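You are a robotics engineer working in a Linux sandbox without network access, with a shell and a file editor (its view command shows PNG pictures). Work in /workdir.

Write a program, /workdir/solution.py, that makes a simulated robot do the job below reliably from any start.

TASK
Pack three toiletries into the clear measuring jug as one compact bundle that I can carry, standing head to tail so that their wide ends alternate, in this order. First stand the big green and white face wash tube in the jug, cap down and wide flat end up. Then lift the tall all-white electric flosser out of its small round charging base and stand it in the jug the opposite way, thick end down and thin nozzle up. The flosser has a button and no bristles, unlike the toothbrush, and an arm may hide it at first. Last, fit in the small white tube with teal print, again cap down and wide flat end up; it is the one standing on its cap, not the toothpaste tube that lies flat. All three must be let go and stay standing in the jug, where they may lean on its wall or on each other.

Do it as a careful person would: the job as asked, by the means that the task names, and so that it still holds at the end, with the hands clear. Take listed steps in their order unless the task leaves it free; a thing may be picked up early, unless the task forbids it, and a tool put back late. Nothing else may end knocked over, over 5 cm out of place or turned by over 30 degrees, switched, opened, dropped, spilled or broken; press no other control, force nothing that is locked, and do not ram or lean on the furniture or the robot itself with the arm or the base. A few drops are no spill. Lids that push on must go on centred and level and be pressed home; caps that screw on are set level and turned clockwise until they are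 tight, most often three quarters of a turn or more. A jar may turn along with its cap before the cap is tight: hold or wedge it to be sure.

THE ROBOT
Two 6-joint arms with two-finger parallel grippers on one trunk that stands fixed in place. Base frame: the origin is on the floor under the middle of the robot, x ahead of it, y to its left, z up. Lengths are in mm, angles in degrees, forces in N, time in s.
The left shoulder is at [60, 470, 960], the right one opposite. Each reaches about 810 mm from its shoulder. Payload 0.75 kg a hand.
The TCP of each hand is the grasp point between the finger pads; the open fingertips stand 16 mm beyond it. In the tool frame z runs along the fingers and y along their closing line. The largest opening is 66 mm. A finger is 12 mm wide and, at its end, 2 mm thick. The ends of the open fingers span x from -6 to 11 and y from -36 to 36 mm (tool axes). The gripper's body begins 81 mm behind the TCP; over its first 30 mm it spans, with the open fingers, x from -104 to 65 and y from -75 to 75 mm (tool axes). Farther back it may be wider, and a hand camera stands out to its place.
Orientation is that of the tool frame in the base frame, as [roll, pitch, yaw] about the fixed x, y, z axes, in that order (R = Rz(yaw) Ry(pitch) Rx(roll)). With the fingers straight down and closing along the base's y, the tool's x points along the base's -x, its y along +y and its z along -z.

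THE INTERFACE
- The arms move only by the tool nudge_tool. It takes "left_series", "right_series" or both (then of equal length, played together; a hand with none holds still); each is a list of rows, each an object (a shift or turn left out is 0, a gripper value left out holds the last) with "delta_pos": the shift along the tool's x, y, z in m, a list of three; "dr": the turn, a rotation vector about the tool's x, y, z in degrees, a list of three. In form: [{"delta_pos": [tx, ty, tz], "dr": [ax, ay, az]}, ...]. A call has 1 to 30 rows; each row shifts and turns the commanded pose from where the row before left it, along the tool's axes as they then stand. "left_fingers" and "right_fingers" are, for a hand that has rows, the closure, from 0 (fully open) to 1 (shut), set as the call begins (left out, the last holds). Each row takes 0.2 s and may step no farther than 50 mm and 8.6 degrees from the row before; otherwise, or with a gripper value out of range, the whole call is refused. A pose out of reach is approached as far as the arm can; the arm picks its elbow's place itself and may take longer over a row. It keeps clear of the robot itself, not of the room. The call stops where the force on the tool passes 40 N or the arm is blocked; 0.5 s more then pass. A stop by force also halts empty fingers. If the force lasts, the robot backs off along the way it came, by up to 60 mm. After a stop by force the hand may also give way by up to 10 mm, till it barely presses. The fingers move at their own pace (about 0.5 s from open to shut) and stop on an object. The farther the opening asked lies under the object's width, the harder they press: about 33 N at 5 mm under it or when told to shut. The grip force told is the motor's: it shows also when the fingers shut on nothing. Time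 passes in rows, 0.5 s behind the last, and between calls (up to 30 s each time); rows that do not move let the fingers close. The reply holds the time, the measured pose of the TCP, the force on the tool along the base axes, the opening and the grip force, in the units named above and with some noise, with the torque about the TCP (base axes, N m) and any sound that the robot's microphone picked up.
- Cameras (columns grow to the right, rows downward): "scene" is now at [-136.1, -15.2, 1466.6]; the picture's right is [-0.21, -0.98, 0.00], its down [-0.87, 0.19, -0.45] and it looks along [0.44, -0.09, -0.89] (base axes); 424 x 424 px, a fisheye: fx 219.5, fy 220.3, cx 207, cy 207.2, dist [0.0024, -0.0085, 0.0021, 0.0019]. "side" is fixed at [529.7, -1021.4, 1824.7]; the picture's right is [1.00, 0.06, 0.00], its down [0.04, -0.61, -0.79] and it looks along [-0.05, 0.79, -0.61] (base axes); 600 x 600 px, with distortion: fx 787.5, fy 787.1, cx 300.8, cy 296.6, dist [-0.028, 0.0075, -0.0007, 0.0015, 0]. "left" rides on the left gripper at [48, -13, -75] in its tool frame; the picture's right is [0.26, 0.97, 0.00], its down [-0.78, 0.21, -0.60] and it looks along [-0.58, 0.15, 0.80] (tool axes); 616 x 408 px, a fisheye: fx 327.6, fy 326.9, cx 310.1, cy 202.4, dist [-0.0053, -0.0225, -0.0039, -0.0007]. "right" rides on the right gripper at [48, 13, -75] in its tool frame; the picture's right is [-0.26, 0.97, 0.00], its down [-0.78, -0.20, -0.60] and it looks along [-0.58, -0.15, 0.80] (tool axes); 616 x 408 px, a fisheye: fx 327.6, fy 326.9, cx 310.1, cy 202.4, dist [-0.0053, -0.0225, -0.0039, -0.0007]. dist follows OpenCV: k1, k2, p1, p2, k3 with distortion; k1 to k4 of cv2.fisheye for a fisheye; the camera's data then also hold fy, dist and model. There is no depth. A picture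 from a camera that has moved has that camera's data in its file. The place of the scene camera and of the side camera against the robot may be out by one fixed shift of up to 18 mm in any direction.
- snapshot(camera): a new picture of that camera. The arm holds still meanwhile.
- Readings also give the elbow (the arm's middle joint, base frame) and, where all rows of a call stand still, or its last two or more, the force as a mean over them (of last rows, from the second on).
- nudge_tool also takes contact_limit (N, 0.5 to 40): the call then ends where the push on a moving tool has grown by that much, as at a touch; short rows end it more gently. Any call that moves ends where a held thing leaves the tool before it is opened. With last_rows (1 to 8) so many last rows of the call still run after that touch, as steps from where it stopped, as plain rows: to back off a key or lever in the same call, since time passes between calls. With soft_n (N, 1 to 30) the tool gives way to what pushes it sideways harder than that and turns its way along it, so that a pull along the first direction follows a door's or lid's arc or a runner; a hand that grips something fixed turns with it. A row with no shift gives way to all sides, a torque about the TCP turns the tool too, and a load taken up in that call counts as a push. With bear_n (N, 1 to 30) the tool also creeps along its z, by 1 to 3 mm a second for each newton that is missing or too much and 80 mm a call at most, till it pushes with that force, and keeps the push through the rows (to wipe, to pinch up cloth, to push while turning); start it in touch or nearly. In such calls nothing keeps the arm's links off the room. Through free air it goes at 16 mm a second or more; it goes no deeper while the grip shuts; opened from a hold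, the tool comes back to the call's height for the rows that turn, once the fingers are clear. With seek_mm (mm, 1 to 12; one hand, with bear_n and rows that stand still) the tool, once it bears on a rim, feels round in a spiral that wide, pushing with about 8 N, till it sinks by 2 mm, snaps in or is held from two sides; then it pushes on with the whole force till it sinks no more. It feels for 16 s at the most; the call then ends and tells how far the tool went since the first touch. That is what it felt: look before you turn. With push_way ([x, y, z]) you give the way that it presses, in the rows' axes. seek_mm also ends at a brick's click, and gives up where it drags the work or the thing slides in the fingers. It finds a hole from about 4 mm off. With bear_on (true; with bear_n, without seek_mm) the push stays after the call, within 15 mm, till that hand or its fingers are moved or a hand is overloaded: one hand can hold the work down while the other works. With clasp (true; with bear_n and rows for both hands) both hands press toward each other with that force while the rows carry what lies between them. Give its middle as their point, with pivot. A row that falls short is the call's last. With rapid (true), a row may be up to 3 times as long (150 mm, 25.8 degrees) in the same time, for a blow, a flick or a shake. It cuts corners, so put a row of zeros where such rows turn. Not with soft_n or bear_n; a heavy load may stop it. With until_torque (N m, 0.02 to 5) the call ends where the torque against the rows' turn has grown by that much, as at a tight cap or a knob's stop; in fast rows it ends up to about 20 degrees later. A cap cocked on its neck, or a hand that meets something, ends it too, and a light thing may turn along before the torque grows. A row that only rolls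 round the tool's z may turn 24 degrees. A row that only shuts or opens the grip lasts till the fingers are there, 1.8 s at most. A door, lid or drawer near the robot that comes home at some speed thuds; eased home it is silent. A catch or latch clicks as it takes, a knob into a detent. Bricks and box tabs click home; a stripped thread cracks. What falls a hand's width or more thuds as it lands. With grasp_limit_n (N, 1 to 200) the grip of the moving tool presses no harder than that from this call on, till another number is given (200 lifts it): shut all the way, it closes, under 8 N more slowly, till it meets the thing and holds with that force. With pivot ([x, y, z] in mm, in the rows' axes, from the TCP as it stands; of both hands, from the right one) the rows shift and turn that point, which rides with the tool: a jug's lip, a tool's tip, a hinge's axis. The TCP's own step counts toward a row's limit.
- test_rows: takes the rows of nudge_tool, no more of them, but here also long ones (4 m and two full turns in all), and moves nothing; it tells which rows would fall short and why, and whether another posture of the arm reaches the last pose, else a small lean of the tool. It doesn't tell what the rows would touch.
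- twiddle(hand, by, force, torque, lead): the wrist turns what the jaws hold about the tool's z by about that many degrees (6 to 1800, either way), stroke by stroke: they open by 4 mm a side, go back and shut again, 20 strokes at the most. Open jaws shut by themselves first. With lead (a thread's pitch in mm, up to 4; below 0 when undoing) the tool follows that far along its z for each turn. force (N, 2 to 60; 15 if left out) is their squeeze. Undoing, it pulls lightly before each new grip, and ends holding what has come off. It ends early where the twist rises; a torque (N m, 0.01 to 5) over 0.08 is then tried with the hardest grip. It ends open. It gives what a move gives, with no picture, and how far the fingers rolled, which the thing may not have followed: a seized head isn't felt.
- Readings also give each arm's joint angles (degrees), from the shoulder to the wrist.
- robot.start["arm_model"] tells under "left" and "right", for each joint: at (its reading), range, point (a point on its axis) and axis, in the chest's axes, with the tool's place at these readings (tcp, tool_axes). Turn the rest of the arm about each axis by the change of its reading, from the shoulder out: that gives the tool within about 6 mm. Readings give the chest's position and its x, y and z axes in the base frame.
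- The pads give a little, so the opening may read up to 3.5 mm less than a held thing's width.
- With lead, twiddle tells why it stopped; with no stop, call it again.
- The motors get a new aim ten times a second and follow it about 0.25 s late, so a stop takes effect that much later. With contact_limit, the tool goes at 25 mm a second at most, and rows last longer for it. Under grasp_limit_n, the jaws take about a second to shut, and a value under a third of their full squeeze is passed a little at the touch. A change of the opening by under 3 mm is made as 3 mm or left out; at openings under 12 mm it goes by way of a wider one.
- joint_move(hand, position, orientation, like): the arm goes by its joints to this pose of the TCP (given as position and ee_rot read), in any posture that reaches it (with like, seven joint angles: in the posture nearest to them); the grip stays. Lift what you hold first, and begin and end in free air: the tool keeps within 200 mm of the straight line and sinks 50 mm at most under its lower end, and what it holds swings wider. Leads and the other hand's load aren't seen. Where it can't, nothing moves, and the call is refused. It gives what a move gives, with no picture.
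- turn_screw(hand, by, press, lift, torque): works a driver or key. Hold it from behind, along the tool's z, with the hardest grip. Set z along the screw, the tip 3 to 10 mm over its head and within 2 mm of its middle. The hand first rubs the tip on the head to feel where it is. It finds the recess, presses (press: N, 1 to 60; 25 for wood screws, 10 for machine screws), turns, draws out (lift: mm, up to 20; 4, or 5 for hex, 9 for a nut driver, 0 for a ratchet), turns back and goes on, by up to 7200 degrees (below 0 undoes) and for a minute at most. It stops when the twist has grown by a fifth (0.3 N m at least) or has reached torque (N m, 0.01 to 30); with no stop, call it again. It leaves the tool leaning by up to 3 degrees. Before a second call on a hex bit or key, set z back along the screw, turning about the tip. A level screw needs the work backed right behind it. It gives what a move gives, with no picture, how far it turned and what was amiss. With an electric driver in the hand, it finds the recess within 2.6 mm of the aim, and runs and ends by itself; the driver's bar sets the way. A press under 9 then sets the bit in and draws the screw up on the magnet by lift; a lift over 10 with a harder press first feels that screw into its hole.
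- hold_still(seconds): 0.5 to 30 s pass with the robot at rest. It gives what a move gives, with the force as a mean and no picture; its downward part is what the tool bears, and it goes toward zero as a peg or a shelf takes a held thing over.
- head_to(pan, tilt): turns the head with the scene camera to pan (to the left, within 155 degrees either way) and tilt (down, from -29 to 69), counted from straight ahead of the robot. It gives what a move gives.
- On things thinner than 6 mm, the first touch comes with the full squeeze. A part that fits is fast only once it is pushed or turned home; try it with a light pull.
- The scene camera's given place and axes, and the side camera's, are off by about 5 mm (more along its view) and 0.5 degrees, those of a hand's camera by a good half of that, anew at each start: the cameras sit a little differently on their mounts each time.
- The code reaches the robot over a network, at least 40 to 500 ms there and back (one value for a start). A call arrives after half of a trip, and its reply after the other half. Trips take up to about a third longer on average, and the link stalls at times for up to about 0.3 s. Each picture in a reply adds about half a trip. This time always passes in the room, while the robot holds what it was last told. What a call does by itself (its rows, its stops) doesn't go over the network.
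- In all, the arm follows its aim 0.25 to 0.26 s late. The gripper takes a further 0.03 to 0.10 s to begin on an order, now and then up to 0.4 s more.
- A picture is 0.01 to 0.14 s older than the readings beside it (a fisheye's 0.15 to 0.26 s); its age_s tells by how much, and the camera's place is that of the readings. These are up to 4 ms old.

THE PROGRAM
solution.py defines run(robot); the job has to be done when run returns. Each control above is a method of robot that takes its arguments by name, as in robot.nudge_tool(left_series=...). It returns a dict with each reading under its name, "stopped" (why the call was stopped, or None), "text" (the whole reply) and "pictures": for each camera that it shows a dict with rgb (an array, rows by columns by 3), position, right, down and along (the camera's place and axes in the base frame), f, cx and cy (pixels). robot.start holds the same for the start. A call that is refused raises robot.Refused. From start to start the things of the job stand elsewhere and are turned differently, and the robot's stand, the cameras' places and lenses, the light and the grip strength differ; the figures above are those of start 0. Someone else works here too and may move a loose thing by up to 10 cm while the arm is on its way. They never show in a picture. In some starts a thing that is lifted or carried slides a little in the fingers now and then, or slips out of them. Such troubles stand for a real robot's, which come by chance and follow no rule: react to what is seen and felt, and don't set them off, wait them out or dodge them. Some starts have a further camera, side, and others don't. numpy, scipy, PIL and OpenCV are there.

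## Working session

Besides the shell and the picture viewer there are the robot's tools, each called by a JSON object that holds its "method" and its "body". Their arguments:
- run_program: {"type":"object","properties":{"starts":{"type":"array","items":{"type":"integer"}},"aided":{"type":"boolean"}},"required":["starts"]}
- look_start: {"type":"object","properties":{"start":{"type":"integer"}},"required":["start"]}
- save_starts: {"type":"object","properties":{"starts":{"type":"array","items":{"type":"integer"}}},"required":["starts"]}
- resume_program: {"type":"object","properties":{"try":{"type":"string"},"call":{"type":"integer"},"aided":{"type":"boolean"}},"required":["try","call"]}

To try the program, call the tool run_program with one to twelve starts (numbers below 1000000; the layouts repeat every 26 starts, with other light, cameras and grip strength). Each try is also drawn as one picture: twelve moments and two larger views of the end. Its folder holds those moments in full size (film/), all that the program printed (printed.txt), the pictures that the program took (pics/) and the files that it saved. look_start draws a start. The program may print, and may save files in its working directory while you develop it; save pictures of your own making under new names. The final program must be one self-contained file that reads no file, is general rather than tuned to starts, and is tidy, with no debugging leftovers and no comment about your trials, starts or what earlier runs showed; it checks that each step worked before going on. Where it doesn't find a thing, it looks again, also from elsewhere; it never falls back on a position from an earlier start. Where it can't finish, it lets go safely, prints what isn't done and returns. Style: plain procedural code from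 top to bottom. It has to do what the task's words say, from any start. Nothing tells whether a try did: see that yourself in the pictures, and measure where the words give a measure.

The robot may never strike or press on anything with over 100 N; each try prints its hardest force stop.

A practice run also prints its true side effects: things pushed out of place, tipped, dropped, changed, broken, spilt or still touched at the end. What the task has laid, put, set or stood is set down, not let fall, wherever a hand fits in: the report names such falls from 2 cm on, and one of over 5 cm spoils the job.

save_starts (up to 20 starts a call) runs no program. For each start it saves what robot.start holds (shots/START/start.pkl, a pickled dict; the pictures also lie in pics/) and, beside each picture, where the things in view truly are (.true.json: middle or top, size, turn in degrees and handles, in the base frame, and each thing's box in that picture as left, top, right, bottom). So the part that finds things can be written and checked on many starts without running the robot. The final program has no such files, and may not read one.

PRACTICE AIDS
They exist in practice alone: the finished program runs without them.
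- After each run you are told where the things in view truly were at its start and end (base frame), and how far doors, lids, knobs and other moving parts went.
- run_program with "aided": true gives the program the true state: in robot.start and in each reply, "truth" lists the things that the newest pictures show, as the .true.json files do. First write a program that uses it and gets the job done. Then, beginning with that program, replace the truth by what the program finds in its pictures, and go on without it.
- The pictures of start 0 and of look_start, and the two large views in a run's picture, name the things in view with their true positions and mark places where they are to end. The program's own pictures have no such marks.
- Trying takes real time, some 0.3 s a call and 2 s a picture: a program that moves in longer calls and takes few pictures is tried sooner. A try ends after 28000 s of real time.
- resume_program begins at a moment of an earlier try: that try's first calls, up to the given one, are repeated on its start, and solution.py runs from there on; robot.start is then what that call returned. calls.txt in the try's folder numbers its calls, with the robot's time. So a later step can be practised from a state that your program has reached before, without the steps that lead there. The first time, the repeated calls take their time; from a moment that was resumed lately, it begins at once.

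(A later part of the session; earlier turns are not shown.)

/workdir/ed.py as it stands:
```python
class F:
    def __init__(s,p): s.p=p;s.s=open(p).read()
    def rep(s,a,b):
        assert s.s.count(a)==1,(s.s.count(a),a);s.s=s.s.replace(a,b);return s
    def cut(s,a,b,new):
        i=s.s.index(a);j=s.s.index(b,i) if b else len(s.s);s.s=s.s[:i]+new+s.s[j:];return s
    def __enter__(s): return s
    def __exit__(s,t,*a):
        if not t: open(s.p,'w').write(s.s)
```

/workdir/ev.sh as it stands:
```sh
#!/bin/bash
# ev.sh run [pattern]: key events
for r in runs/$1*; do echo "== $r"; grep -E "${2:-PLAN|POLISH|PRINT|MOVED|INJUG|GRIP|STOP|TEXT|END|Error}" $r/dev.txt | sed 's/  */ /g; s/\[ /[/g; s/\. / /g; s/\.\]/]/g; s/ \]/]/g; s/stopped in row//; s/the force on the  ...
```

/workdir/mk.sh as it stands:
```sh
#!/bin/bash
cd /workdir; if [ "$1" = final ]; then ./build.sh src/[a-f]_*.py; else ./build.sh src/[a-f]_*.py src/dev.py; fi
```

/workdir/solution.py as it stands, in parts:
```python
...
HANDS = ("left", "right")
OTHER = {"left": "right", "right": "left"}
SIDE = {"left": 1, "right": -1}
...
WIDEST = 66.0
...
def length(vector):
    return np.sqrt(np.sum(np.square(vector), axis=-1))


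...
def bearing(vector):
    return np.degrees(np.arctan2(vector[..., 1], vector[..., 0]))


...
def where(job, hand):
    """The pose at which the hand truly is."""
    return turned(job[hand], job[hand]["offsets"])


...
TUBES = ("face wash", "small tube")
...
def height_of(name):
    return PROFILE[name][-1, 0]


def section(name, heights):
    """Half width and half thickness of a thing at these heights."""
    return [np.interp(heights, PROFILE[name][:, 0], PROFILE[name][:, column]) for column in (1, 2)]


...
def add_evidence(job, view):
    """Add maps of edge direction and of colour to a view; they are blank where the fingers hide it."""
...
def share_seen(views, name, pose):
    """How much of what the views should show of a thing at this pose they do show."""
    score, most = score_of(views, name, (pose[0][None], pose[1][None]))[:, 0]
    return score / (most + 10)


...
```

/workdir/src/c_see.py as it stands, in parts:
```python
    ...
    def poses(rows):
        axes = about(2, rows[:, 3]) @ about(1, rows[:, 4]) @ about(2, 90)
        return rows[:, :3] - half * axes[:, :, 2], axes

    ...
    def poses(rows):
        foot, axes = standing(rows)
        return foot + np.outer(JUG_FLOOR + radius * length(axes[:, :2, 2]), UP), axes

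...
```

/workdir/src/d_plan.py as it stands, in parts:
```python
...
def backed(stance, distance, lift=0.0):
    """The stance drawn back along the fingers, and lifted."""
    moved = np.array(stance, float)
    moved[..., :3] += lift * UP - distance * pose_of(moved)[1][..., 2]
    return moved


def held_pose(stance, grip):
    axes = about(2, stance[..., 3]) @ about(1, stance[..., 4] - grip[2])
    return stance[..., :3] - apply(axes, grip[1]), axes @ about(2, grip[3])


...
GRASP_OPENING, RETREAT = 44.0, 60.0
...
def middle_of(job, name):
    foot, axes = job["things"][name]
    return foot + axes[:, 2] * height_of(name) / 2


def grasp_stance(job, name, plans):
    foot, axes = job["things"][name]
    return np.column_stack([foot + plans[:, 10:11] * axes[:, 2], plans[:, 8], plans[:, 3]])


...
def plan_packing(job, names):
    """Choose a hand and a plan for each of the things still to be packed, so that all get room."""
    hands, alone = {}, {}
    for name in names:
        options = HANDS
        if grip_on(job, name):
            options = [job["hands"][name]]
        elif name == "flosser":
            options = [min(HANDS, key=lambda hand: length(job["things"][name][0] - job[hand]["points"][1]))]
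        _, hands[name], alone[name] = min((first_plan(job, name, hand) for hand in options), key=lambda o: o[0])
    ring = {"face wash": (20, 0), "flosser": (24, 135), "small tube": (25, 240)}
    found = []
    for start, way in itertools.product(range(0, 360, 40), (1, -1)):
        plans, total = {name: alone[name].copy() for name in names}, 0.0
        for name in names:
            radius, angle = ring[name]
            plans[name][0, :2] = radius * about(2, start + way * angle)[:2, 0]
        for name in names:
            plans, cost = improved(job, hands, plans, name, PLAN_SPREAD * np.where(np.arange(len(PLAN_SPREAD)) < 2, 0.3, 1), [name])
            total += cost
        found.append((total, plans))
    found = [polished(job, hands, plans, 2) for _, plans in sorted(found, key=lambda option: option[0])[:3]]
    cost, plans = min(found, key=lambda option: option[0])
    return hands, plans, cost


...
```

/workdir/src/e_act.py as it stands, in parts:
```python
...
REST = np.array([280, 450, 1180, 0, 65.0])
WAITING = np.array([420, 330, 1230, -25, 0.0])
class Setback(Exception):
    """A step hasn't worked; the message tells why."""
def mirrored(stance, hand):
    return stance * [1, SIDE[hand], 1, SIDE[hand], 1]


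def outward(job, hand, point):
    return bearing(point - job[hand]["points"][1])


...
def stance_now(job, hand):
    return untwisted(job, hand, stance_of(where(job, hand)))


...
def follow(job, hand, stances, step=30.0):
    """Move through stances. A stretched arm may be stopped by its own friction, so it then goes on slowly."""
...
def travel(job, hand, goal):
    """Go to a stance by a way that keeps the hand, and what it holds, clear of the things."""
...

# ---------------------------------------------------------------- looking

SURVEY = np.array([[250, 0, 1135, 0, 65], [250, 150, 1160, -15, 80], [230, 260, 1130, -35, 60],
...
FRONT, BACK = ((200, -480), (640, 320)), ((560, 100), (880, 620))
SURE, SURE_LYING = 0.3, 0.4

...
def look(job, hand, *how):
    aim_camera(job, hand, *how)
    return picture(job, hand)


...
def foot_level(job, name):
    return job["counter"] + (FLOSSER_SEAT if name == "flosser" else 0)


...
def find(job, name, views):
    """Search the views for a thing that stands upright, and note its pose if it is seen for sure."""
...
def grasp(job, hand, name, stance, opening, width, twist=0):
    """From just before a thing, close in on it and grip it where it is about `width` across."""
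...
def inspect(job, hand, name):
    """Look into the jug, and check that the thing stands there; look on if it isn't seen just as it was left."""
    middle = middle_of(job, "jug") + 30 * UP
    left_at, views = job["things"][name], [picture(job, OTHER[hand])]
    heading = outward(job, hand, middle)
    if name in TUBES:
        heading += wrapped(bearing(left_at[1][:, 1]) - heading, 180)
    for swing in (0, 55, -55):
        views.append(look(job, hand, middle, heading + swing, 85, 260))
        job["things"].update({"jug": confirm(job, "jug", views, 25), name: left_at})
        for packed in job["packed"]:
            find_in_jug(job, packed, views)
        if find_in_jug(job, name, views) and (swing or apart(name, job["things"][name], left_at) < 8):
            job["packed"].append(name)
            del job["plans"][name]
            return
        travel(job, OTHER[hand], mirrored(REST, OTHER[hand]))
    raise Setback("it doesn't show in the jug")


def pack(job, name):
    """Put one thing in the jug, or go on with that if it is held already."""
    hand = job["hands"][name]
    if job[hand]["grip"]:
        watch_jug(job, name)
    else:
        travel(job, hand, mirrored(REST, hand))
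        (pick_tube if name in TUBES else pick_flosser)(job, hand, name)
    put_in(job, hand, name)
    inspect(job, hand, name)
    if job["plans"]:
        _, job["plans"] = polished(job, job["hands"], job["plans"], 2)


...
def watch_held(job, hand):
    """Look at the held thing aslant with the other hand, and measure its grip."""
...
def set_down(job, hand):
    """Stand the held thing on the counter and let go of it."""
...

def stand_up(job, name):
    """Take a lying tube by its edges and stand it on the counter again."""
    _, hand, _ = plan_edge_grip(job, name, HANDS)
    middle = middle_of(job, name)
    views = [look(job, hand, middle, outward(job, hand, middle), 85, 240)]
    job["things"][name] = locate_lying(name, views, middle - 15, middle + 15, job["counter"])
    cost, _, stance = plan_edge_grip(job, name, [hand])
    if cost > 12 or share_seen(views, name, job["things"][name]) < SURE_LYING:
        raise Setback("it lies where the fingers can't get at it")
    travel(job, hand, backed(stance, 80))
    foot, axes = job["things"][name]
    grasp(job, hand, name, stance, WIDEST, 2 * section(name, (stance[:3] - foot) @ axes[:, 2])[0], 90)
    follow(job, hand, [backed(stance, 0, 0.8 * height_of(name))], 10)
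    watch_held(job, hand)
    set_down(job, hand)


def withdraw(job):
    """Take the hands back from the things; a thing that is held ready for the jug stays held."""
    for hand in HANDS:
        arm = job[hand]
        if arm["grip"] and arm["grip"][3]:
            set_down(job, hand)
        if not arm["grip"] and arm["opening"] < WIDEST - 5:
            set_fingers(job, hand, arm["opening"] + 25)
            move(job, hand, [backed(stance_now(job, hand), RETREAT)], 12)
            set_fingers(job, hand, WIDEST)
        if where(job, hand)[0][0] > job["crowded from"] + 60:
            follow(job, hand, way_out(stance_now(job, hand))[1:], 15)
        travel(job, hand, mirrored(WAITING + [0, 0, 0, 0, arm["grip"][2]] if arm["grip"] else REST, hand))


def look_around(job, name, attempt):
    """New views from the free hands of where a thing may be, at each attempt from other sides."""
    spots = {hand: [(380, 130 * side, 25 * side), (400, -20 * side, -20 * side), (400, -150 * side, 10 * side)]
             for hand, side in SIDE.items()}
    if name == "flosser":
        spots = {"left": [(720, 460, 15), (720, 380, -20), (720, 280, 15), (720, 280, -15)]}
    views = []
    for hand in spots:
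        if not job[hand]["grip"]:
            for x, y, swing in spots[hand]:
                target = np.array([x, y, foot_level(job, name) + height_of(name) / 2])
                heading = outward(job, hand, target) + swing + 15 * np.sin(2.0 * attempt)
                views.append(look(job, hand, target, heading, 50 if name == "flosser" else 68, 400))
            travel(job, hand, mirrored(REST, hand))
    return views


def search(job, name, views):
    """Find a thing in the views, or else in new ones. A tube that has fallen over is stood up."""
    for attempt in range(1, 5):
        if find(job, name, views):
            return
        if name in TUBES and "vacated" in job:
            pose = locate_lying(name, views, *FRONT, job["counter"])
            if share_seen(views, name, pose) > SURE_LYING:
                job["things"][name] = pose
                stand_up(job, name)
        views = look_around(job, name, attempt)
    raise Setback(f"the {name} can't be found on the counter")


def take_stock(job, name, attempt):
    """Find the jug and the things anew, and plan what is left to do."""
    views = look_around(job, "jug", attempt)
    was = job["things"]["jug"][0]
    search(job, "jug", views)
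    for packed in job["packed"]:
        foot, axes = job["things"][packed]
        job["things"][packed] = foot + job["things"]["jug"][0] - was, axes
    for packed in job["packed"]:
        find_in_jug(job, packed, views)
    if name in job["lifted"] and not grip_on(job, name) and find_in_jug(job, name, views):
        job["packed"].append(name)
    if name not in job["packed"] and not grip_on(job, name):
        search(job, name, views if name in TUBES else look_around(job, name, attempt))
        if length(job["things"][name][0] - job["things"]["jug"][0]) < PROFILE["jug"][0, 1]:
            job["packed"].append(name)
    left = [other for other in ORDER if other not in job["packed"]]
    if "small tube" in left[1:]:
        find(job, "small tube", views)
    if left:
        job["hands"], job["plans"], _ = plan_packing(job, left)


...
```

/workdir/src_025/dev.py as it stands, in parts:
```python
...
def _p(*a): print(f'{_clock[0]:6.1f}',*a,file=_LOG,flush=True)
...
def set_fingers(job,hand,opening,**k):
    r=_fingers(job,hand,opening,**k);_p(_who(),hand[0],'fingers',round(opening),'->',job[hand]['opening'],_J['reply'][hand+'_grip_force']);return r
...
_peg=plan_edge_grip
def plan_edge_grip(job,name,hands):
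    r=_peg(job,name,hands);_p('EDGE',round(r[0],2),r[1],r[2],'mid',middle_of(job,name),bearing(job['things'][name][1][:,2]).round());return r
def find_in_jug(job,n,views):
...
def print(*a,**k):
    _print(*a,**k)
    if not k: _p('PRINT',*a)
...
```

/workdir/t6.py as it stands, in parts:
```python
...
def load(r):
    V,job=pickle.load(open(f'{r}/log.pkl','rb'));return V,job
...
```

View /workdir/v/show.png

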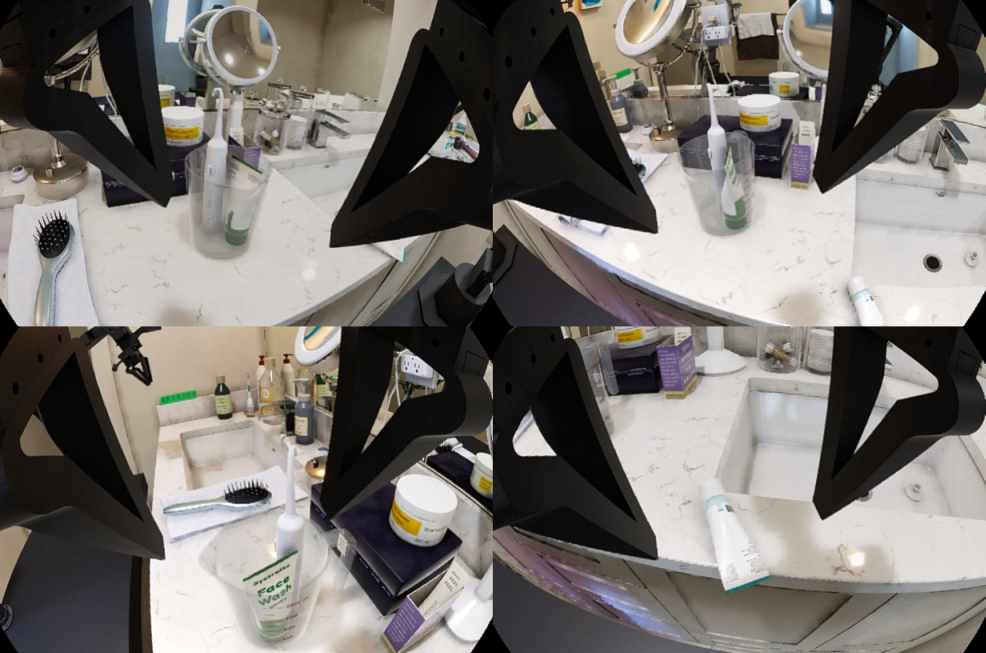

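```bash
cd /workdir && cat > /tmp/e6.py <<'EOF'
from ed import F
with F('src/e_act.py') as f:
    f.cut('def stand_up(','def withdraw(','''def take_lying(job, hand, name, stance):
    """Grip a lying tube by its edges."""
    travel(job, OTHER[hand], mirrored(REST, OTHER[hand]))
    travel(job, hand, backed(stance, 80))
    foot, axes = job["things"][name]
    grasp(job, hand, name, stance, WIDEST, 2 * section(name, (stance[:3] - foot) @ axes[:, 2])[0], 90)


def drag(job, name):
    """Draw a lying tube over the counter to where there is room to turn it upright."""
    cost, hand, way = plan_drag(job, name)
    if cost > 25:
        raise Setback("it lies where the fingers can't get at it")
    take_lying(job, hand, name, way[0])
    grip, job[hand]["grip"] = job[hand]["grip"], None
    follow(job, hand, [*backed(way, 0, 8), way[-1]], 8)
    job["things"][name] = held_pose(stance_now(job, hand), grip)
    set_fingers(job, hand, WIDEST)
    follow(job, hand, [backed(way[-1], RETREAT)], 12)
    travel(job, hand, mirrored(REST, hand))


def stand_up(job, name):
    """Look closely at a tube that seems to lie on the counter, and if it does, stand it on its cap again."""
    for _ in range(3):
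        middle = middle_of(job, name)
        looker = nearer_hand(job, middle)
        views = [look(job, looker, middle, outward(job, looker, middle), 85, 260)]
        job["things"][name] = locate_lying(name, views, middle - 30, middle + 30, job["counter"])
        if share_seen(views, name, job["things"][name]) < SURE_LYING:
            return
        cost, hand, stance = plan_edge_grip(job, name)
        if cost < 3:
            take_lying(job, hand, name, stance)
            follow(job, hand, [backed(stance, 0, 0.8 * height_of(name))], 10)
            watch_held(job, hand)
            return set_down(job, hand)
        drag(job, name)


''')
    f.cut('def look_around(','def take_stock(','''def look_around(job, name, attempt):
    """New views from the free hands of where a thing was and where else it may be, each time from other sides."""
    spots = {hand: [(380, 130 * side, 25 * side), (400, -20 * side, -20 * side), (400, -150 * side, 10 * side)]
             for hand, side in SIDE.items()}
    if name == "flosser":
        spots = {"left": [(720, 460, 15), (720, 380, -20), (720, 280, 15), (720, 280, -15)]}
    elif name in job["things"]:
        was = job["things"][name][0]
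        spots[nearer_hand(job, was)].insert(0, (was[0] - 60, was[1], 0))
    views = []
    for hand in spots:
        if not job[hand]["grip"]:
            travel(job, OTHER[hand], parking(job, OTHER[hand]))
            for x, y, swing in spots[hand]:
                target = np.array([x, y, foot_level(job, name) + height_of(name) / 2])
                heading = outward(job, hand, target) + swing + 15 * np.sin(2.0 * attempt)
                views.append(look(job, hand, target, heading, 50 if name == "flosser" else 68, 400))
            travel(job, hand, parking(job, hand))
    return views


def search(job, name, views):
    """Find a thing in the views, or else in new ones. A tube that has fallen over is stood up."""
    for attempt in range(4):
        if attempt:
            views = look_around(job, name, attempt)
        if find(job, name, views):
            return
        if name in TUBES and "vacated" in job:
            fits = [(locate_lying(name, chosen, *FRONT, job["counter"]), chosen) for chosen in (views, *zip(views))]
            pose, chosen = max(fits, key=lambda fit: share_seen(fit[1], name, fit[0]))
            if share_seen(chosen, name, pose) > SURE_LYING:
                job["things"][name] = pose
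                stand_up(job, name)
    raise Setback(f"the {name} can't be found on the counter")


''')
    f.rep('''    views = look_around(job, "jug", attempt)
''','''    views = look_around(job, name if name in TUBES else "jug", attempt)
''')
    f.rep('''        travel(job, hand, mirrored(WAITING + [0, 0, 0, 0, arm["grip"][2]] if arm["grip"] else REST, hand))
''','''        park(job, hand)
''')
    f.rep('''# ---------------------------------------------------------------- looking
''','''def park(job, hand):
    """Take a hand, with what it holds, out of the way."""
    grip = job[hand]["grip"]
    stance = mirrored(WAITING + [0, 0, 0, 0, grip[2]] if grip else REST, hand)
    if length(where(job, hand)[0] - stance[:3]) > 25:
        travel(job, hand, stance)


# ---------------------------------------------------------------- looking
''')
    s=f.s
    for a,b in (('travel(job, OTHER[hand], mirrored(REST, OTHER[hand]))','park(job, OTHER[hand])'),('travel(job, hand, mirrored(REST, hand))','park(job, hand)'),
                ('travel(job, OTHER[hand], parking(job, OTHER[hand]))','park(job, OTHER[hand])'),('travel(job, hand, parking(job, hand))','park(job, hand)')):
        print(a,s.count(a));s=s.replace(a,b)
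    f.s=s
with F('src/d_plan.py') as f:
    f.rep('''            options = [min(HANDS, key=lambda hand: length(job["things"][name][0] - job[hand]["points"][1]))]''','''            options = [nearer_hand(job, job["things"][name][0])]''')
    f.rep('''def grasp_stance(job''','''def nearer_hand(job, point):
    return min(HANDS, key=lambda hand: length(point - job[hand]["points"][1]))


def grasp_stance(job''')
with F('src/dev.py') as f:
    f.rep('''def plan_edge_grip(job,name,hands):
    r=_peg(job,name,hands);''','''_pd=plan_drag
def plan_drag(job,name):
    r=_pd(job,name);_p('DRAG',round(r[0],2),r[1],r[2][0],r[2][-1]);return r
_ll=locate_lying
def locate_lying(name,views,*a):
    r=_ll(name,views,*a);_p('LYING',len(views),(r[0]+r[1][:,2]*height_of(name)/2).round(),bearing(r[1][:,2]).round(),f'{share_seen(views,name,r):.2f}');return r
def plan_edge_grip(job,name):
    r=_peg(job,name);''')
EOF
PYTHONPATH=. python3 /tmp/e6.py && ./mk.sh && OMP_NUM_THREADS=1 python3 - <<'EOF'
import pickle,time,numpy as np
exec(open('solution.py').read().split('# ===== DEV')[0])
np.set_printoptions(precision=2,suppress=True,linewidth=200)
for r,n in (('025_start59','small tube'),('025_start55','small tube'),('025_start53','face wash')):
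    V,job=pickle.load(open(f'runs/{r}/log.pkl','rb'))
    idx=[i for i,(v,m) in enumerate(V) if 'look_around' in m['who'] and (n=='face wash' or m['clock']>(440 if '55' in r else 330))][:12]+[i for i,(v,m) in enumerate(V) if m['who'].endswith('stand_up/look')][:2]
    o=r;t=time.time()
    for i in idx:
        vs=[add_evidence(job,dict(V[i][0]))];q=locate_lying(n,vs,*FRONT,job['counter'])
        o+=f' | {i} {q[0][0]:.0f},{q[0][1]:.0f} {share_seen(vs,n,q):.2f}'
    print(o,round((time.time()-t)/len(idx),1),'s each')
EOF
```

```text
travel(job, OTHER[hand], mirrored(REST, OTHER[hand])) 3
travel(job, hand, mirrored(REST, hand)) 2
travel(job, OTHER[hand], parking(job, OTHER[hand])) 1
travel(job, hand, parking(job, hand)) 1
025_start59 | 42 332,81 0.29 | 43 337,175 0.36 | 44 322,-327 0.63 | 45 506,-116 0.36 | 46 236,87 0.33 | 47 390,171 0.33 | 48 329,25 0.31 | 49 478,240 0.26 | 50 323,-335 0.65 | 51 334,-20 0.35 | 52 500,92 0.31 | 53 391,170 0.30 | 66 327,-341 0.64 0.4 s each
025_start55 | 51 356,206 0.41 | 52 629,110 0.23 | 53 387,-262 0.27 | 54 366,-50 0.33 | 55 556,312 0.37 | 56 570,-31 0.28 | 57 352,123 0.39 | 58 585,87 0.30 | 59 276,4 0.25 | 60 367,-54 0.40 | 61 552,293 0.39 | 62 454,267 0.31 0.4 s each
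025_start53 | 17 428,27 0.68 | 18 432,25 0.62 | 19 427,24 0.74 | 20 427,26 0.49 | 21 430,32 0.76 | 22 430,28 0.64 | 24 418,38 0.38 | 25 428,26 0.50 | 26 431,26 0.76 | 27 449,55 0.42 | 28 429,27 0.59 | 29 426,26 0.75 | 23 428,26 0.61 | 30 429,26 0.57 0.4 s each
```

```bash
cd /workdir && cat > /tmp/e7.py <<'EOF'
from ed import F
with F('src/e_act.py') as f:
    f.rep('''            fits = [(locate_lying(name, chosen, *FRONT, job["counter"]), chosen) for chosen in (views, *zip(views))]
            pose, chosen = max(fits, key=lambda fit: share_seen(fit[1], name, fit[0]))
            if share_seen(chosen, name, pose) > SURE_LYING:
                job["things"][name] = pose
                stand_up(job, name)
''','''            poses = [locate_lying(name, [view], *FRONT, job["counter"]) for view in views]
            shares = [share_seen([view], name, pose) for view, pose in zip(views, poses)]
            if max(shares) > SURE_LYING:
                job["things"][name] = poses[np.argmax(shares)]
                stand_up(job, name)
''')
    f.rep('SURE, SURE_LYING = 0.3, 0.4','SURE, SURE_LYING = 0.3, 0.46')
EOF
PYTHONPATH=. python3 /tmp/e7.py && ./mk.sh; ./lg.sh 025_start52 456 470 220; ./ev.sh 025_start56 "STOP"; ./ev.sh 025_start57 STOP;  grep -B2 -A2 "slid in" runs/025_start60/dev.txt | sed 's/  */ /g' | cut -c1-200
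```

```text
 456.9 pi/travel l [350 -141 1272 -64 10] e [-0 2 3] [-0 -1 -0] F [2 -6 7] op 4.3 33.1 q [38 -4 30 8] mine [-21.8 -11.4] 1089 10 | 
 456.9 pi PHOTO 51 r
 456.9 CONFIRM jug [2.5 -0.9 0] 0.47 
 456.9 pi/measure_grip PHOTO 52 l
 456.9 pi/measure_grip PHOTO 53 r
 456.9 GRIP flosser [0.4 0 188 19.8] -> [-4.4 -1.4 184.3 22.6] 0.37 0.53
 460.1 pi/settle l [346 -143 1240 -63 14] e [0 -1 -2] [-0 0 -0] F [14 -31 12] op 4.3 33.1 q [43 -8 30 10] mine [-23.6 -15.1] 1061 9 | 
 463.5 pi/lower l [354 -152 1193 -64 17] e [-3 -4 -11] [0 1 -0] F [-0 -2 5] op 4.3 32.9 q [48 -5 27 8] mine [-17.6 -20.6] 1012 5 | 
 465.9 pi/lower/settle l [356 -146 1217 -63 15] e [-1 2 13] [0 -1 -0] F [8 -16 2] op 4.3 32.9 q [46 -5 28 8] mine [-14.7 -16.7] 1038 8 | 
 468.7 pi l [349 -146 1266 -64 10] e [-1 -3 -2] [0 -0 0] F [-12 28 -19] op 4.3 33.3 q [36 -5 31 7] mine [-19.4 -21] 1090 12 | 
 468.7 PRINT Setback with the flosser: something was in its way into the jug
== runs/025_start56
 197.7 STOP  4 (left hand): the force on the tool passed its limit at 40 N (the readings are from after the stop); the commanded pose is now the mea
== runs/025_start57
 218.3 STOP  5 (left hand): the force on the tool passed its limit at 40 N (the readings are from after the stop); the commanded pose is now the mea
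 270.4 STOP  4 (left hand): the force on the tool passed its limit at 40 N (the readings are from after the stop); the commanded pose is now the mea
 135.6 pick_tube/put_back/let_down l fingers 35 -> 34.6 0.1
 138.1 pick_tube/put_back/let_down l [ 334. 89. 1097. 19. 48.] e [ 0. 0. -2.] [-0. 0. 0.] F [-4. 16. -8.] op 34.6 0.1 q [ 68. -41. 94. 82.] 
 138.1 PRINT Setback with the face wash: it has slid in the fingers
 139.4 withdraw l fingers 60 -> 59.4 0.1
 141.9 withdraw l [ 296. 75. 1141. 19. 47.] e [ 0. -0. -0.] [ 0. -0. -0.] F [-3. 16. -8.] op 59.4 0.0 q [ 57. -43. 104. 80.] 
```

{"method": "run_program", "body": {"starts": [53,59,52], "aided": true}}

```text
start 53: the program ran to its end; ended at 332 s after 137 calls; force stops 2, the hardest at 40 N; side effects: none; picture: runs/026_start53/film.png
truly, at the start (base frame, mm): face wash tube middle [423.0, 55.0, 970.0], turned -137.0 degrees; jug top [475.0, -133.0, 904.0], turned -76.0 degrees; power flosser middle [778.0, 316.0, 1036.0], turned -78.0 degrees; muscle gel tube middle [354.0, -123.0, 956.0], turned 62.0 degrees; hairbrush middle [444.0, 172.0, 930.0], turned -7.0 degrees; white face cloth middle [479.0, 191.0, 907.0], its own corners [[336.0, 98.0, 905.0], [340.0, 102.0, 910.0], [639.0, 136.0, 908.0], [636.0, 139.0, 903.0]], 50% lying open; measuring jug middle [478.0, -147.0, 972.0], turned -76.0 degrees
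truly, at the end (base frame, mm): face wash tube middle [477.0, -152.0, 974.0], turned -160.0 degrees; jug top [475.0, -133.0, 904.0], turned -76.0 degrees; power flosser middle [497.0, -117.0, 1023.0], turned -127.0 degrees; muscle gel tube middle [457.0, -117.0, 960.0], turned 59.0 degrees; white face cloth middle [479.0, 191.0, 907.0], its own corners [[336.0, 98.0, 905.0], [340.0, 102.0, 910.0], [639.0, 136.0, 908.0], [636.0, 139.0, 903.0]], 50% lying open; hairbrush middle [444.0, 172.0, 930.0], turned -7.0 degrees; measuring jug middle [478.0, -147.0, 972.0], turned -76.0 degrees; flosser button middle [485.0, -108.0, 1026.0], slid to -0.0 (shut 0.0, open 2.0)
truly, parts that move: box clasp turns from 0 (shut) to 80 (open) degrees: -0 at the start, -0 to -0 on the way, -0 at the end; top vanity drawer slides from 0 (shut) to 380 (open) mm: 0 at the start, 0 to 0 on the way, 0 at the end; mirror light knob turns from 0 (shut) to 90 (open) degrees: 0 at the start, 0 to 0 on the way, 0 at the end; lighted mirror head turns from -10 (shut) to 32 (open) degrees: 29.6 at the start, 29.6 to 29.6 on the way, 29.6 at the end; soap pump slides from 0 (shut) to 12 (open) mm: -0 at the start, -0 to -0 on the way, -0 at the end; corner tap lever turns from 0 (shut) to 24 (open) degrees: -0 at the start, -0 to -0 on the way, -0 at the end; flosser button slides from 0 (shut) to 2 (open) mm: -0 at the start, -0 to -0 on the way, -0 at the end; white mirror head turns from -15 (shut) to 35 (open) degrees: 17.1 at the start, 17.1 to 17.1 on the way, 17.1 at the end
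All three stand in the jug.

start 59: the program ran to its end; ended at 801 s after 255 calls; force stops 0; side effects: none; picture: runs/026_start59/film.png
truly, at the start (base frame, mm): face wash tube middle [340.0, 14.0, 970.0], turned 119.0 degrees; jug top [417.0, -108.0, 904.0], turned -4.0 degrees; power flosser middle [728.0, 316.0, 1036.0], turned -78.0 degrees; muscle gel tube middle [341.0, -308.0, 956.0], turned 21.0 degrees; measuring jug middle [432.0, -109.0, 972.0], turned -4.0 degrees; hairbrush middle [394.0, 172.0, 930.0], turned -7.0 degrees; white face cloth middle [429.0, 190.0, 907.0], its own corners [[286.0, 98.0, 905.0], [290.0, 102.0, 910.0], [589.0, 136.0, 908.0], [586.0, 139.0, 903.0]], 50% lying open; box clasp middle [552.0, -52.0, 944.0], turned to -0.0 degrees (shut 0.0, open 80.0); bandage box middle [578.0, -220.0, 951.0], turned -90.0 degrees; wrapped bandage middle [583.0, -219.0, 944.0], its own corners [[541.0, -204.0, 902.0], [541.0, -234.0, 902.0], [612.0, -234.0, 996.0], [612.0, -204.0, 996.0]], 68% lying open; wrapped bandage middle [589.0, -221.0, 949.0], its own corners [[552.0, -206.0, 902.0], [552.0, -236.0, 902.0], [615.0, -236.0, 1004.0], [615.0, -206.0, 1004.0]], 60% lying open; wrapped bandage middle [595.0, -219.0, 954.0], its own corners [[564.0, -204.0, 902.0], [564.0, -234.0, 902.0], [617.0, -234.0, 1010.0], [617.0, -204.0, 1010.0]], 49% lying open; wrapped bandage middle [599.0, -221.0, 957.0], its own corners [[572.0, -206.0, 902.0], [572.0, -236.0, 902.0], [618.0, -236.0, 1014.0], [618.0, -206.0, 1014.0]], 45% lying open; wrapped bandage middle [601.0, -219.0, 958.0], its own corners [[579.0, -204.0, 902.0], [579.0, -234.0, 902.0], [619.0, -234.0, 1017.0], [619.0, -204.0, 1017.0]], 42% lying open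; tub lid middle [657.0, -104.0, 1038.0], turned -72.0 degrees; jewelry box lid middle [634.0, -51.0, 973.0], turned to -0.0 degrees (shut 0.0, open 92.0)
truly, at the end (base frame, mm): face wash tube middle [407.0, -131.0, 974.0], turned 14.0 degrees; jug top [417.0, -108.0, 904.0], turned -4.0 degrees; power flosser middle [443.0, -102.0, 1023.0], turned -142.0 degrees; muscle gel tube middle [409.0, -455.0, 746.0], turned -95.0 degrees; white face cloth middle [429.0, 190.0, 907.0], its own corners [[286.0, 98.0, 905.0], [290.0, 102.0, 910.0], [589.0, 136.0, 908.0], [586.0, 139.0, 903.0]], 50% lying open; flosser button middle [434.0, -91.0, 1026.0], slid to -0.0 (shut 0.0, open 2.0); hairbrush middle [394.0, 172.0, 930.0], turned -7.0 degrees; measuring jug middle [432.0, -109.0, 972.0], turned -4.0 degrees; bandage box middle [578.0, -220.0, 951.0], turned -90.0 degrees
truly, parts that move: box clasp turns from 0 (shut) to 80 (open) degrees: -0 at the start, -0 to -0 on the way, -0 at the end; jewelry box lid turns from 0 (shut) to 92 (open) degrees: -0 at the start, -0 to -0 on the way, -0 at the end; mirror light knob turns from 0 (shut) to 90 (open) degrees: 0 at the start, 0 to 0 on the way, 0 at the end; lighted mirror head turns from -10 (shut) to 32 (open) degrees: 29.6 at the start, 29.6 to 29.6 on the way, 29.6 at the end; top vanity drawer slides from 0 (shut) to 380 (open) mm: 0 at the start, 0 to 0 on the way, 0 at the end; flosser button slides from 0 (shut) to 2 (open) mm: -0 at the start, -0 to -0 on the way, -0 at the end; soap pump slides from 0 (shut) to 12 (open) mm: -0 at the start, -0 to -0 on the way, -0 at the end; corner tap lever turns from 0 (shut) to 24 (open) degrees: -0 at the start, -0 to -0 on the way, -0 at the end
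Setback with the small tube: it has slipped out of the fingers
Setback with the small tube: it has slipped out of the fingers
Setback with the small tube: it has slipped out of the fingers
Setback with the small tube: it has slipped out of the fingers
Setback with the small tube: it has slipped out of the fingers
Stopping: too many setbacks with the small tube
Not packed: small tube

start 52: the program ran to its end; ended at 323 s after 132 calls; force stops 0; side effects: none; picture: runs/026_start52/film.png
truly, at the start (base frame, mm): face wash tube middle [416.0, 7.0, 970.0], turned -170.0 degrees; jug top [378.0, -138.0, 904.0], turned -84.0 degrees; power flosser middle [778.0, 316.0, 1036.0], turned -78.0 degrees; muscle gel tube middle [410.0, -314.0, 956.0], turned 122.0 degrees; measuring jug middle [380.0, -153.0, 972.0], turned -84.0 degrees; hairbrush middle [444.0, 172.0, 930.0], turned -7.0 degrees; white face cloth middle [479.0, 190.0, 907.0], its own corners [[336.0, 98.0, 905.0], [340.0, 102.0, 910.0], [639.0, 136.0, 908.0], [636.0, 139.0, 903.0]], 50% lying open; box clasp middle [602.0, -52.0, 944.0], turned to -0.0 degrees (shut 0.0, open 80.0); bandage box middle [628.0, -220.0, 951.0], turned -90.0 degrees; wrapped bandage middle [633.0, -219.0, 944.0], its own corners [[591.0, -204.0, 902.0], [591.0, -234.0, 902.0], [662.0, -234.0, 996.0], [662.0, -204.0, 996.0]], 68% lying open; wrapped bandage middle [639.0, -221.0, 949.0], its own corners [[602.0, -206.0, 902.0], [602.0, -236.0, 902.0], [665.0, -236.0, 1004.0], [665.0, -206.0, 1004.0]], 60% lying open; wrapped bandage middle [645.0, -219.0, 954.0], its own corners [[614.0, -204.0, 902.0], [614.0, -234.0, 902.0], [667.0, -234.0, 1010.0], [667.0, -204.0, 1010.0]], 49% lying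 open; wrapped bandage middle [649.0, -221.0, 957.0], its own corners [[622.0, -206.0, 902.0], [622.0, -236.0, 902.0], [668.0, -236.0, 1014.0], [668.0, -206.0, 1014.0]], 45% lying open
truly, at the end (base frame, mm): face wash tube middle [397.0, -118.0, 974.0], turned 164.0 degrees; jug top [378.0, -138.0, 904.0], turned -84.0 degrees; power flosser middle [352.0, -138.0, 1023.0], turned -125.0 degrees; muscle gel tube middle [396.0, -164.0, 960.0], turned -65.0 degrees; flosser button middle [340.0, -130.0, 1026.0], slid to -0.0 (shut 0.0, open 2.0); measuring jug middle [380.0, -153.0, 972.0], turned -84.0 degrees; white face cloth middle [479.0, 190.0, 907.0], its own corners [[336.0, 98.0, 905.0], [340.0, 102.0, 910.0], [639.0, 136.0, 908.0], [636.0, 139.0, 903.0]], 50% lying open; hairbrush middle [444.0, 172.0, 930.0], turned -7.0 degrees
truly, parts that move: box clasp turns from 0 (shut) to 80 (open) degrees: -0 at the start, -0 to -0 on the way, -0 at the end; top vanity drawer slides from 0 (shut) to 380 (open) mm: 0 at the start, 0 to 0 on the way, 0 at the end; mirror light knob turns from 0 (shut) to 90 (open) degrees: 0 at the start, 0 to 0 on the way, 0 at the end; lighted mirror head turns from -10 (shut) to 32 (open) degrees: 29.6 at the start, 29.6 to 29.6 on the way, 29.6 at the end; flosser button slides from 0 (shut) to 2 (open) mm: -0 at the start, -0 to -0 on the way, -0 at the end; soap pump slides from 0 (shut) to 12 (open) mm: -0 at the start, -0 to -0 on the way, -0 at the end; corner tap lever turns from 0 (shut) to 24 (open) degrees: -0 at the start, -0 to -0 on the way, -0 at the end; white mirror head turns from -15 (shut) to 35 (open) degrees: 17.1 at the start, 17.1 to 17.1 on the way, 17.1 at the end
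All three stand in the jug.
```

```bash
cd /workdir && grep -E -B2 "slipped" runs/026_start59/dev.txt | grep -v STOP | sed 's/  */ /g; s/\[ /[/g; s/\. / /g; s/\.\]/]/g; s/ \]/]/g' | cut -c1-210; ./ev.sh 026_start59 "EDGE|DRAG|MOVED|fingers 0|FIND small|GRIP small|TEXT|small tube (left|right)"
```

```text
 311.6 pick_tube r [343 -307 1041 22 75] e [1 -0 -1] [-0 -0 0] F [-4 -3 -3] op 0.0 17.3 q [111 -1 70 12] mine [-72.6 -201.7] 939 0 | smal [-72 -195] foot 899 tilt 4
 311.6 PRINT Setback with the small tube: it has slipped out of the fingers
--
 426.4 pick_tube r [351 -304 1044 22 76] e [2 -0 -1] [-0 0 -0] F [-4 -3 -4] op 0.0 16.8 q [109 -1 71 12] mine [-64.7 -197.4] 939 0 | smal [-80 -201] foot 900 tilt 2
 426.4 PRINT Setback with the small tube: it has slipped out of the fingers
--
 545.3 pick_tube r [340 -309 1043 -177 77] e [0 -0 -2] [-0 -0 -0] F [-2 -1 -2] op 0.0 17.1 q [93 6 98 -154] mine [-76.2 -202.8] 938 0 | smal [-62 -200] foot 900 tilt 0
 545.3 PRINT Setback with the small tube: it has slipped out of the fingers
--
 665.0 pick_tube r [357 -307 1042 1 73] e [1 -1 -2] [0 -0 0] F [-5 -3 -3] op 0.0 17.4 q [109 -9 71 38] mine [-59.1 -201.8] 938 0 | smal [-74 -200] foot 900 tilt 2
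 665.0 PRINT Setback with the small tube: it has slipped out of the fingers
--
 779.9 pick_tube r [344 -306 1045 169 73] e [-0 -0 1] [0 -0 -0] F [-4 -1 -3] op 0.0 17.3 q [91 11 100 -142] mine [-70.6 -200.5] 941 0 | smal [-7 -347] foot 726 tilt 96
 779.9 PRINT Setback with the small tube: it has slipped out of the fingers
== runs/026_start59
 76.3 FIND small tube True [341 -306 901] 0.69 err [-0.3 1.7] 1
 76.3 small tube right [-13 24 47 76 5 -14 -24 15 21 2 104]
 134.5 pick_tube/grasp_as_planned/grasp r fingers 0 -> 14.0 22.2
 164.9 MOVED face wash tube [411 -131 975] -> [407 -131 974] 14.0 0
 212.0 pick_flosser/grasp_as_planned/grasp l fingers 0 -> 6.3 22.0
 258.5 MOVED power flosser [442 -96 1024] -> [446 -104 1023] -142.0 2
 261.7 MOVED power flosser [446 -104 1023] -> [443 -102 1023] -142.0 0
 308.9 pick_tube/grasp_as_planned/grasp r fingers 0 -> 9.4 21.9
 317.2 MOVED muscle gel tube [345 -303 957] -> [349 -303 956] 23.0 0
 384.8 FIND small tube True [349 -303 901] 0.59 err [0.5 0.4] 0
 384.8 small tube right [-14 19 36 76 10 2 7 15 22 1 104]
 423.8 pick_tube/grasp_as_planned/grasp r fingers 0 -> 8.8 22.5
 499.3 FIND small tube True [338 -309 901] 0.59 err [-0.8 0.8] 0
 499.3 small tube right [-15 18 38 77 9 -9 -3 -15 183 1 104]
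 542.9 pick_tube/grasp_as_planned/grasp r fingers 0 -> 8.8 22.1
 624.0 FIND small tube True [355 -307 901] 0.62 err [0.3 1] 0
 624.0 small tube right [-14 20 35 74 8 -0 -6 -15 2 1 104]
 662.6 pick_tube/grasp_as_planned/grasp r fingers 0 -> 9.1 21.9
 738.7 FIND small tube True [345 -308 901] 0.51 err [-0.2 0.4] 1
 738.7 small tube right [-13 23 46 73 4 -3 -19 -15 169 1 104]
 777.5 pick_tube/grasp_as_planned/grasp r fingers 0 -> 9.1 22.3
 779.9 TEXT .2, 38.3] heard: thud  7 (right hand): the held thing left the tool; the commanded pos
```

```bash
cd /workdir && cat > t19.py <<'EOF'
import glob,re,sys
for r in sorted(x for a in sys.argv[1:] for x in glob.glob(f'runs/{a}*')):
    L=open(r+'/dev.txt').read().replace('[',' ').replace(']',' ').splitlines();o=[]
    for i,l in enumerate(L):
        if re.search(r'pick_tube/.*grasp [lr] fingers 0 ',l):
            w=L[i-1].split();z,dip=float(w[5]),float(w[7]);op,force=l.split()[-2:];ops=[]
            for m in L[i+1:]:
                if 'PRINT' in m or ' fingers ' in m: break
                g=re.search(r' op ([\d.]+) .*mine',m)
                if g: ops.append(float(g[1]))
            if ops: o.append(f"{'F' if z>1015 else 's'} z{z-900:.0f} d{dip:.0f} {float(force):.0f}N {op}>{ops[0]}>{ops[-1]}"+(' XX' if ops[-1]<1 else ' ~' if float(op)-ops[-1]>0.8 else ''))
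    print(r[5:].replace('start',''),' | '.join(o))
EOF
python3 t19.py 017 019 02
```

```text
017_0 F z125 d59 33N 12.6>0.0>0.0 XX
017_10 F z125 d57 33N 12.9>12.9>12.9
017_23 F z125 d71 33N 12.5>12.5>12.5 | s z107 d31 33N 7.6>7.6>7.3
017_9 F z126 d57 24N 12.8>12.8>11.0 ~ | s z106 d55 24N 8.5>8.5>8.3
019_10 F z123 d58 33N 13.5>13.2>13.2 | s z104 d78 34N 9.0>8.7>8.7
019_16 F z128 d74 26N 12.3>12.3>12.3 | s z107 d74 26N 8.4>8.4>7.0 ~
019_2 F z126 d72 33N 13.1>13.1>11.7 ~ | s z106 d76 34N 8.6>7.9>7.9
019_22 F z130 d61 27N 11.8>11.8>10.1 ~ | s z103 d57 27N 9.1>9.1>5.8 ~
019_4 F z126 d39 34N 12.7>12.7>12.7 | s z103 d76 33N 9.3>9.3>9.3
019_9 F z124 d61 24N 13.3>13.3>12.1 ~
020_19 F z126 d69 23N 12.3>12.3>8.1 ~ | s z104 d77 23N 9.3>9.3>9.3
020_5 F z128 d56 33N 12.5>12.5>12.2 | s z107 d73 33N 8.4>8.4>8.2
020_7 F z128 d65 33N 12.2>12.2>12.2 | s z106 d74 32N 8.6>8.6>8.2
020_9 F z126 d60 24N 12.8>0.0>0.0 XX | F z126 d59 24N 12.8>12.8>11.5 ~ | s z105 d56 24N 8.6>8.6>7.2 ~
021_0 F z125 d60 33N 12.7>12.7>0.0 XX | F z127 d65 33N 11.9>0.0>0.0 XX | F z129 d68 33N 11.1>11.1>11.1 | s z104 d73 33N 8.9>2.8>2.8 ~ | s z104 d58 33N 8.8>8.8>8.8
022_11 F z127 d55 33N 13.4>13.4>13.4 | s z106 d76 33N 8.0>8.0>8.0
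022_12 F z124 d63 25N 14.1>14.1>13.8 | s z104 d73 25N 9.3>9.3>9.3
022_13 F z128 d58 26N 11.3>11.3>11.3 | s z105 d76 25N 8.5>8.5>8.5
022_14 F z126 d49 31N 12.2>12.2>12.2 | s z108 d67 31N 8.5>8.5>8.5
022_15 F z125 d59 26N 12.9>12.9>12.9 | s z102 d76 28N 8.9>8.9>8.9
022_8 F z130 d47 26N 12.4>12.4>12.4 | s z110 d69 25N 8.0>8.0>8.0
023_13 F z122 d56 25N 13.1>13.1>13.1 | s z103 d76 25N 9.2>9.2>8.1 ~
023_17 F z125 d61 33N 11.8>4.8>4.8 ~ | F z125 d63 33N 11.8>11.8>9.8 ~ | s z104 d75 33N 8.8>8.8>8.2
023_18 F z126 d47 21N 12.3>12.3>9.2 ~ | s z104 d69 22N 8.8>8.8>8.1
023_20 F z124 d56 23N 12.5>12.5>12.5 | s z102 d75 23N 8.9>8.9>6.8 ~
024_1 F z124 d57 28N 12.5>12.5>12.5 | s z104 d74 28N 8.6>8.6>8.6
024_21 F z127 d72 33N 12.6>12.6>10.9 ~ | s z108 d75 33N 8.8>8.8>8.8
024_23 F z125 d72 31N 12.5>12.5>12.5 | s z105 d43 34N 8.6>8.6>8.6
024_24 F z125 d60 30N 12.9>12.9>9.3 ~ | s z104 d74 33N 8.7>8.7>8.7
024_25 F z130 d56 21N 12.4>12.4>12.4 | s z104 d76 21N 8.9>8.9>8.6
024_3 F z128 d59 21N 12.6>12.6>12.6 | s z105 d56 21N 8.8>8.8>8.8
024_44 F z125 d49 20N 12.6>12.6>12.6 | s z102 d74 20N 9.4>9.4>9.4
024_6 F z128 d58 28N 12.4>12.4>12.2 | s z105 d76 28N 8.6>8.6>8.6
025_52 F z123 d60 33N 12.7>12.7>12.6 | s z102 d76 33N 9.1>9.1>9.1
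025_53 F z126 d57 29N 11.8>0.0>0.0 XX
025_54 F z128 d73 29N 12.5>12.5>12.5 | s z105 d77 29N 8.9>8.9>6.9 ~
025_55 F z125 d65 23N 13.2>0.0>0.0 XX | F z127 d60 23N 13.2>13.2>10.5 ~ | s z103 d58 24N 9.5>0.0>0.0 XX
025_56 F z128 d38 33N 11.5>11.5>11.3 | s z104 d73 33N 9.2>9.2>9.2
025_57 F z126 d58 33N 13.3>13.3>13.3 | s z108 d77 33N 8.0>8.0>8.0
025_58 F z124 d59 32N 13.2>13.2>13.2 | s z103 d75 31N 9.0>9.0>9.0
025_59 F z128 d66 22N 12.2>12.2>11.9 | s z104 d76 23N 8.8>0.0>0.0 XX | s z105 d74 22N 8.8>8.8>8.8
025_60 F z131 d47 33N 11.9>4.6>4.6 ~ | F z131 d48 33N 12.2>12.2>12.2 | s z109 d74 33N 8.6>8.6>8.6
026_52 F z122 d59 33N 13.0>13.0>13.0 | s z104 d76 33N 8.7>8.7>8.7
026_53 F z126 d57 29N 11.8>11.8>10.6 ~ | s z105 d74 29N 8.4>8.4>6.5 ~
026_59 F z125 d65 22N 14.0>12.6>8.0 ~ | s z104 d76 22N 9.4>0.0>0.0 XX | s z106 d76 22N 8.8>0.0>0.0 XX | s z105 d77 22N 8.8>0.0>0.0 XX | s z105 d74 22N 9.1>0.0>0.0 XX | s z104 d73 22N 9.1>0.0>0.0 XX
```

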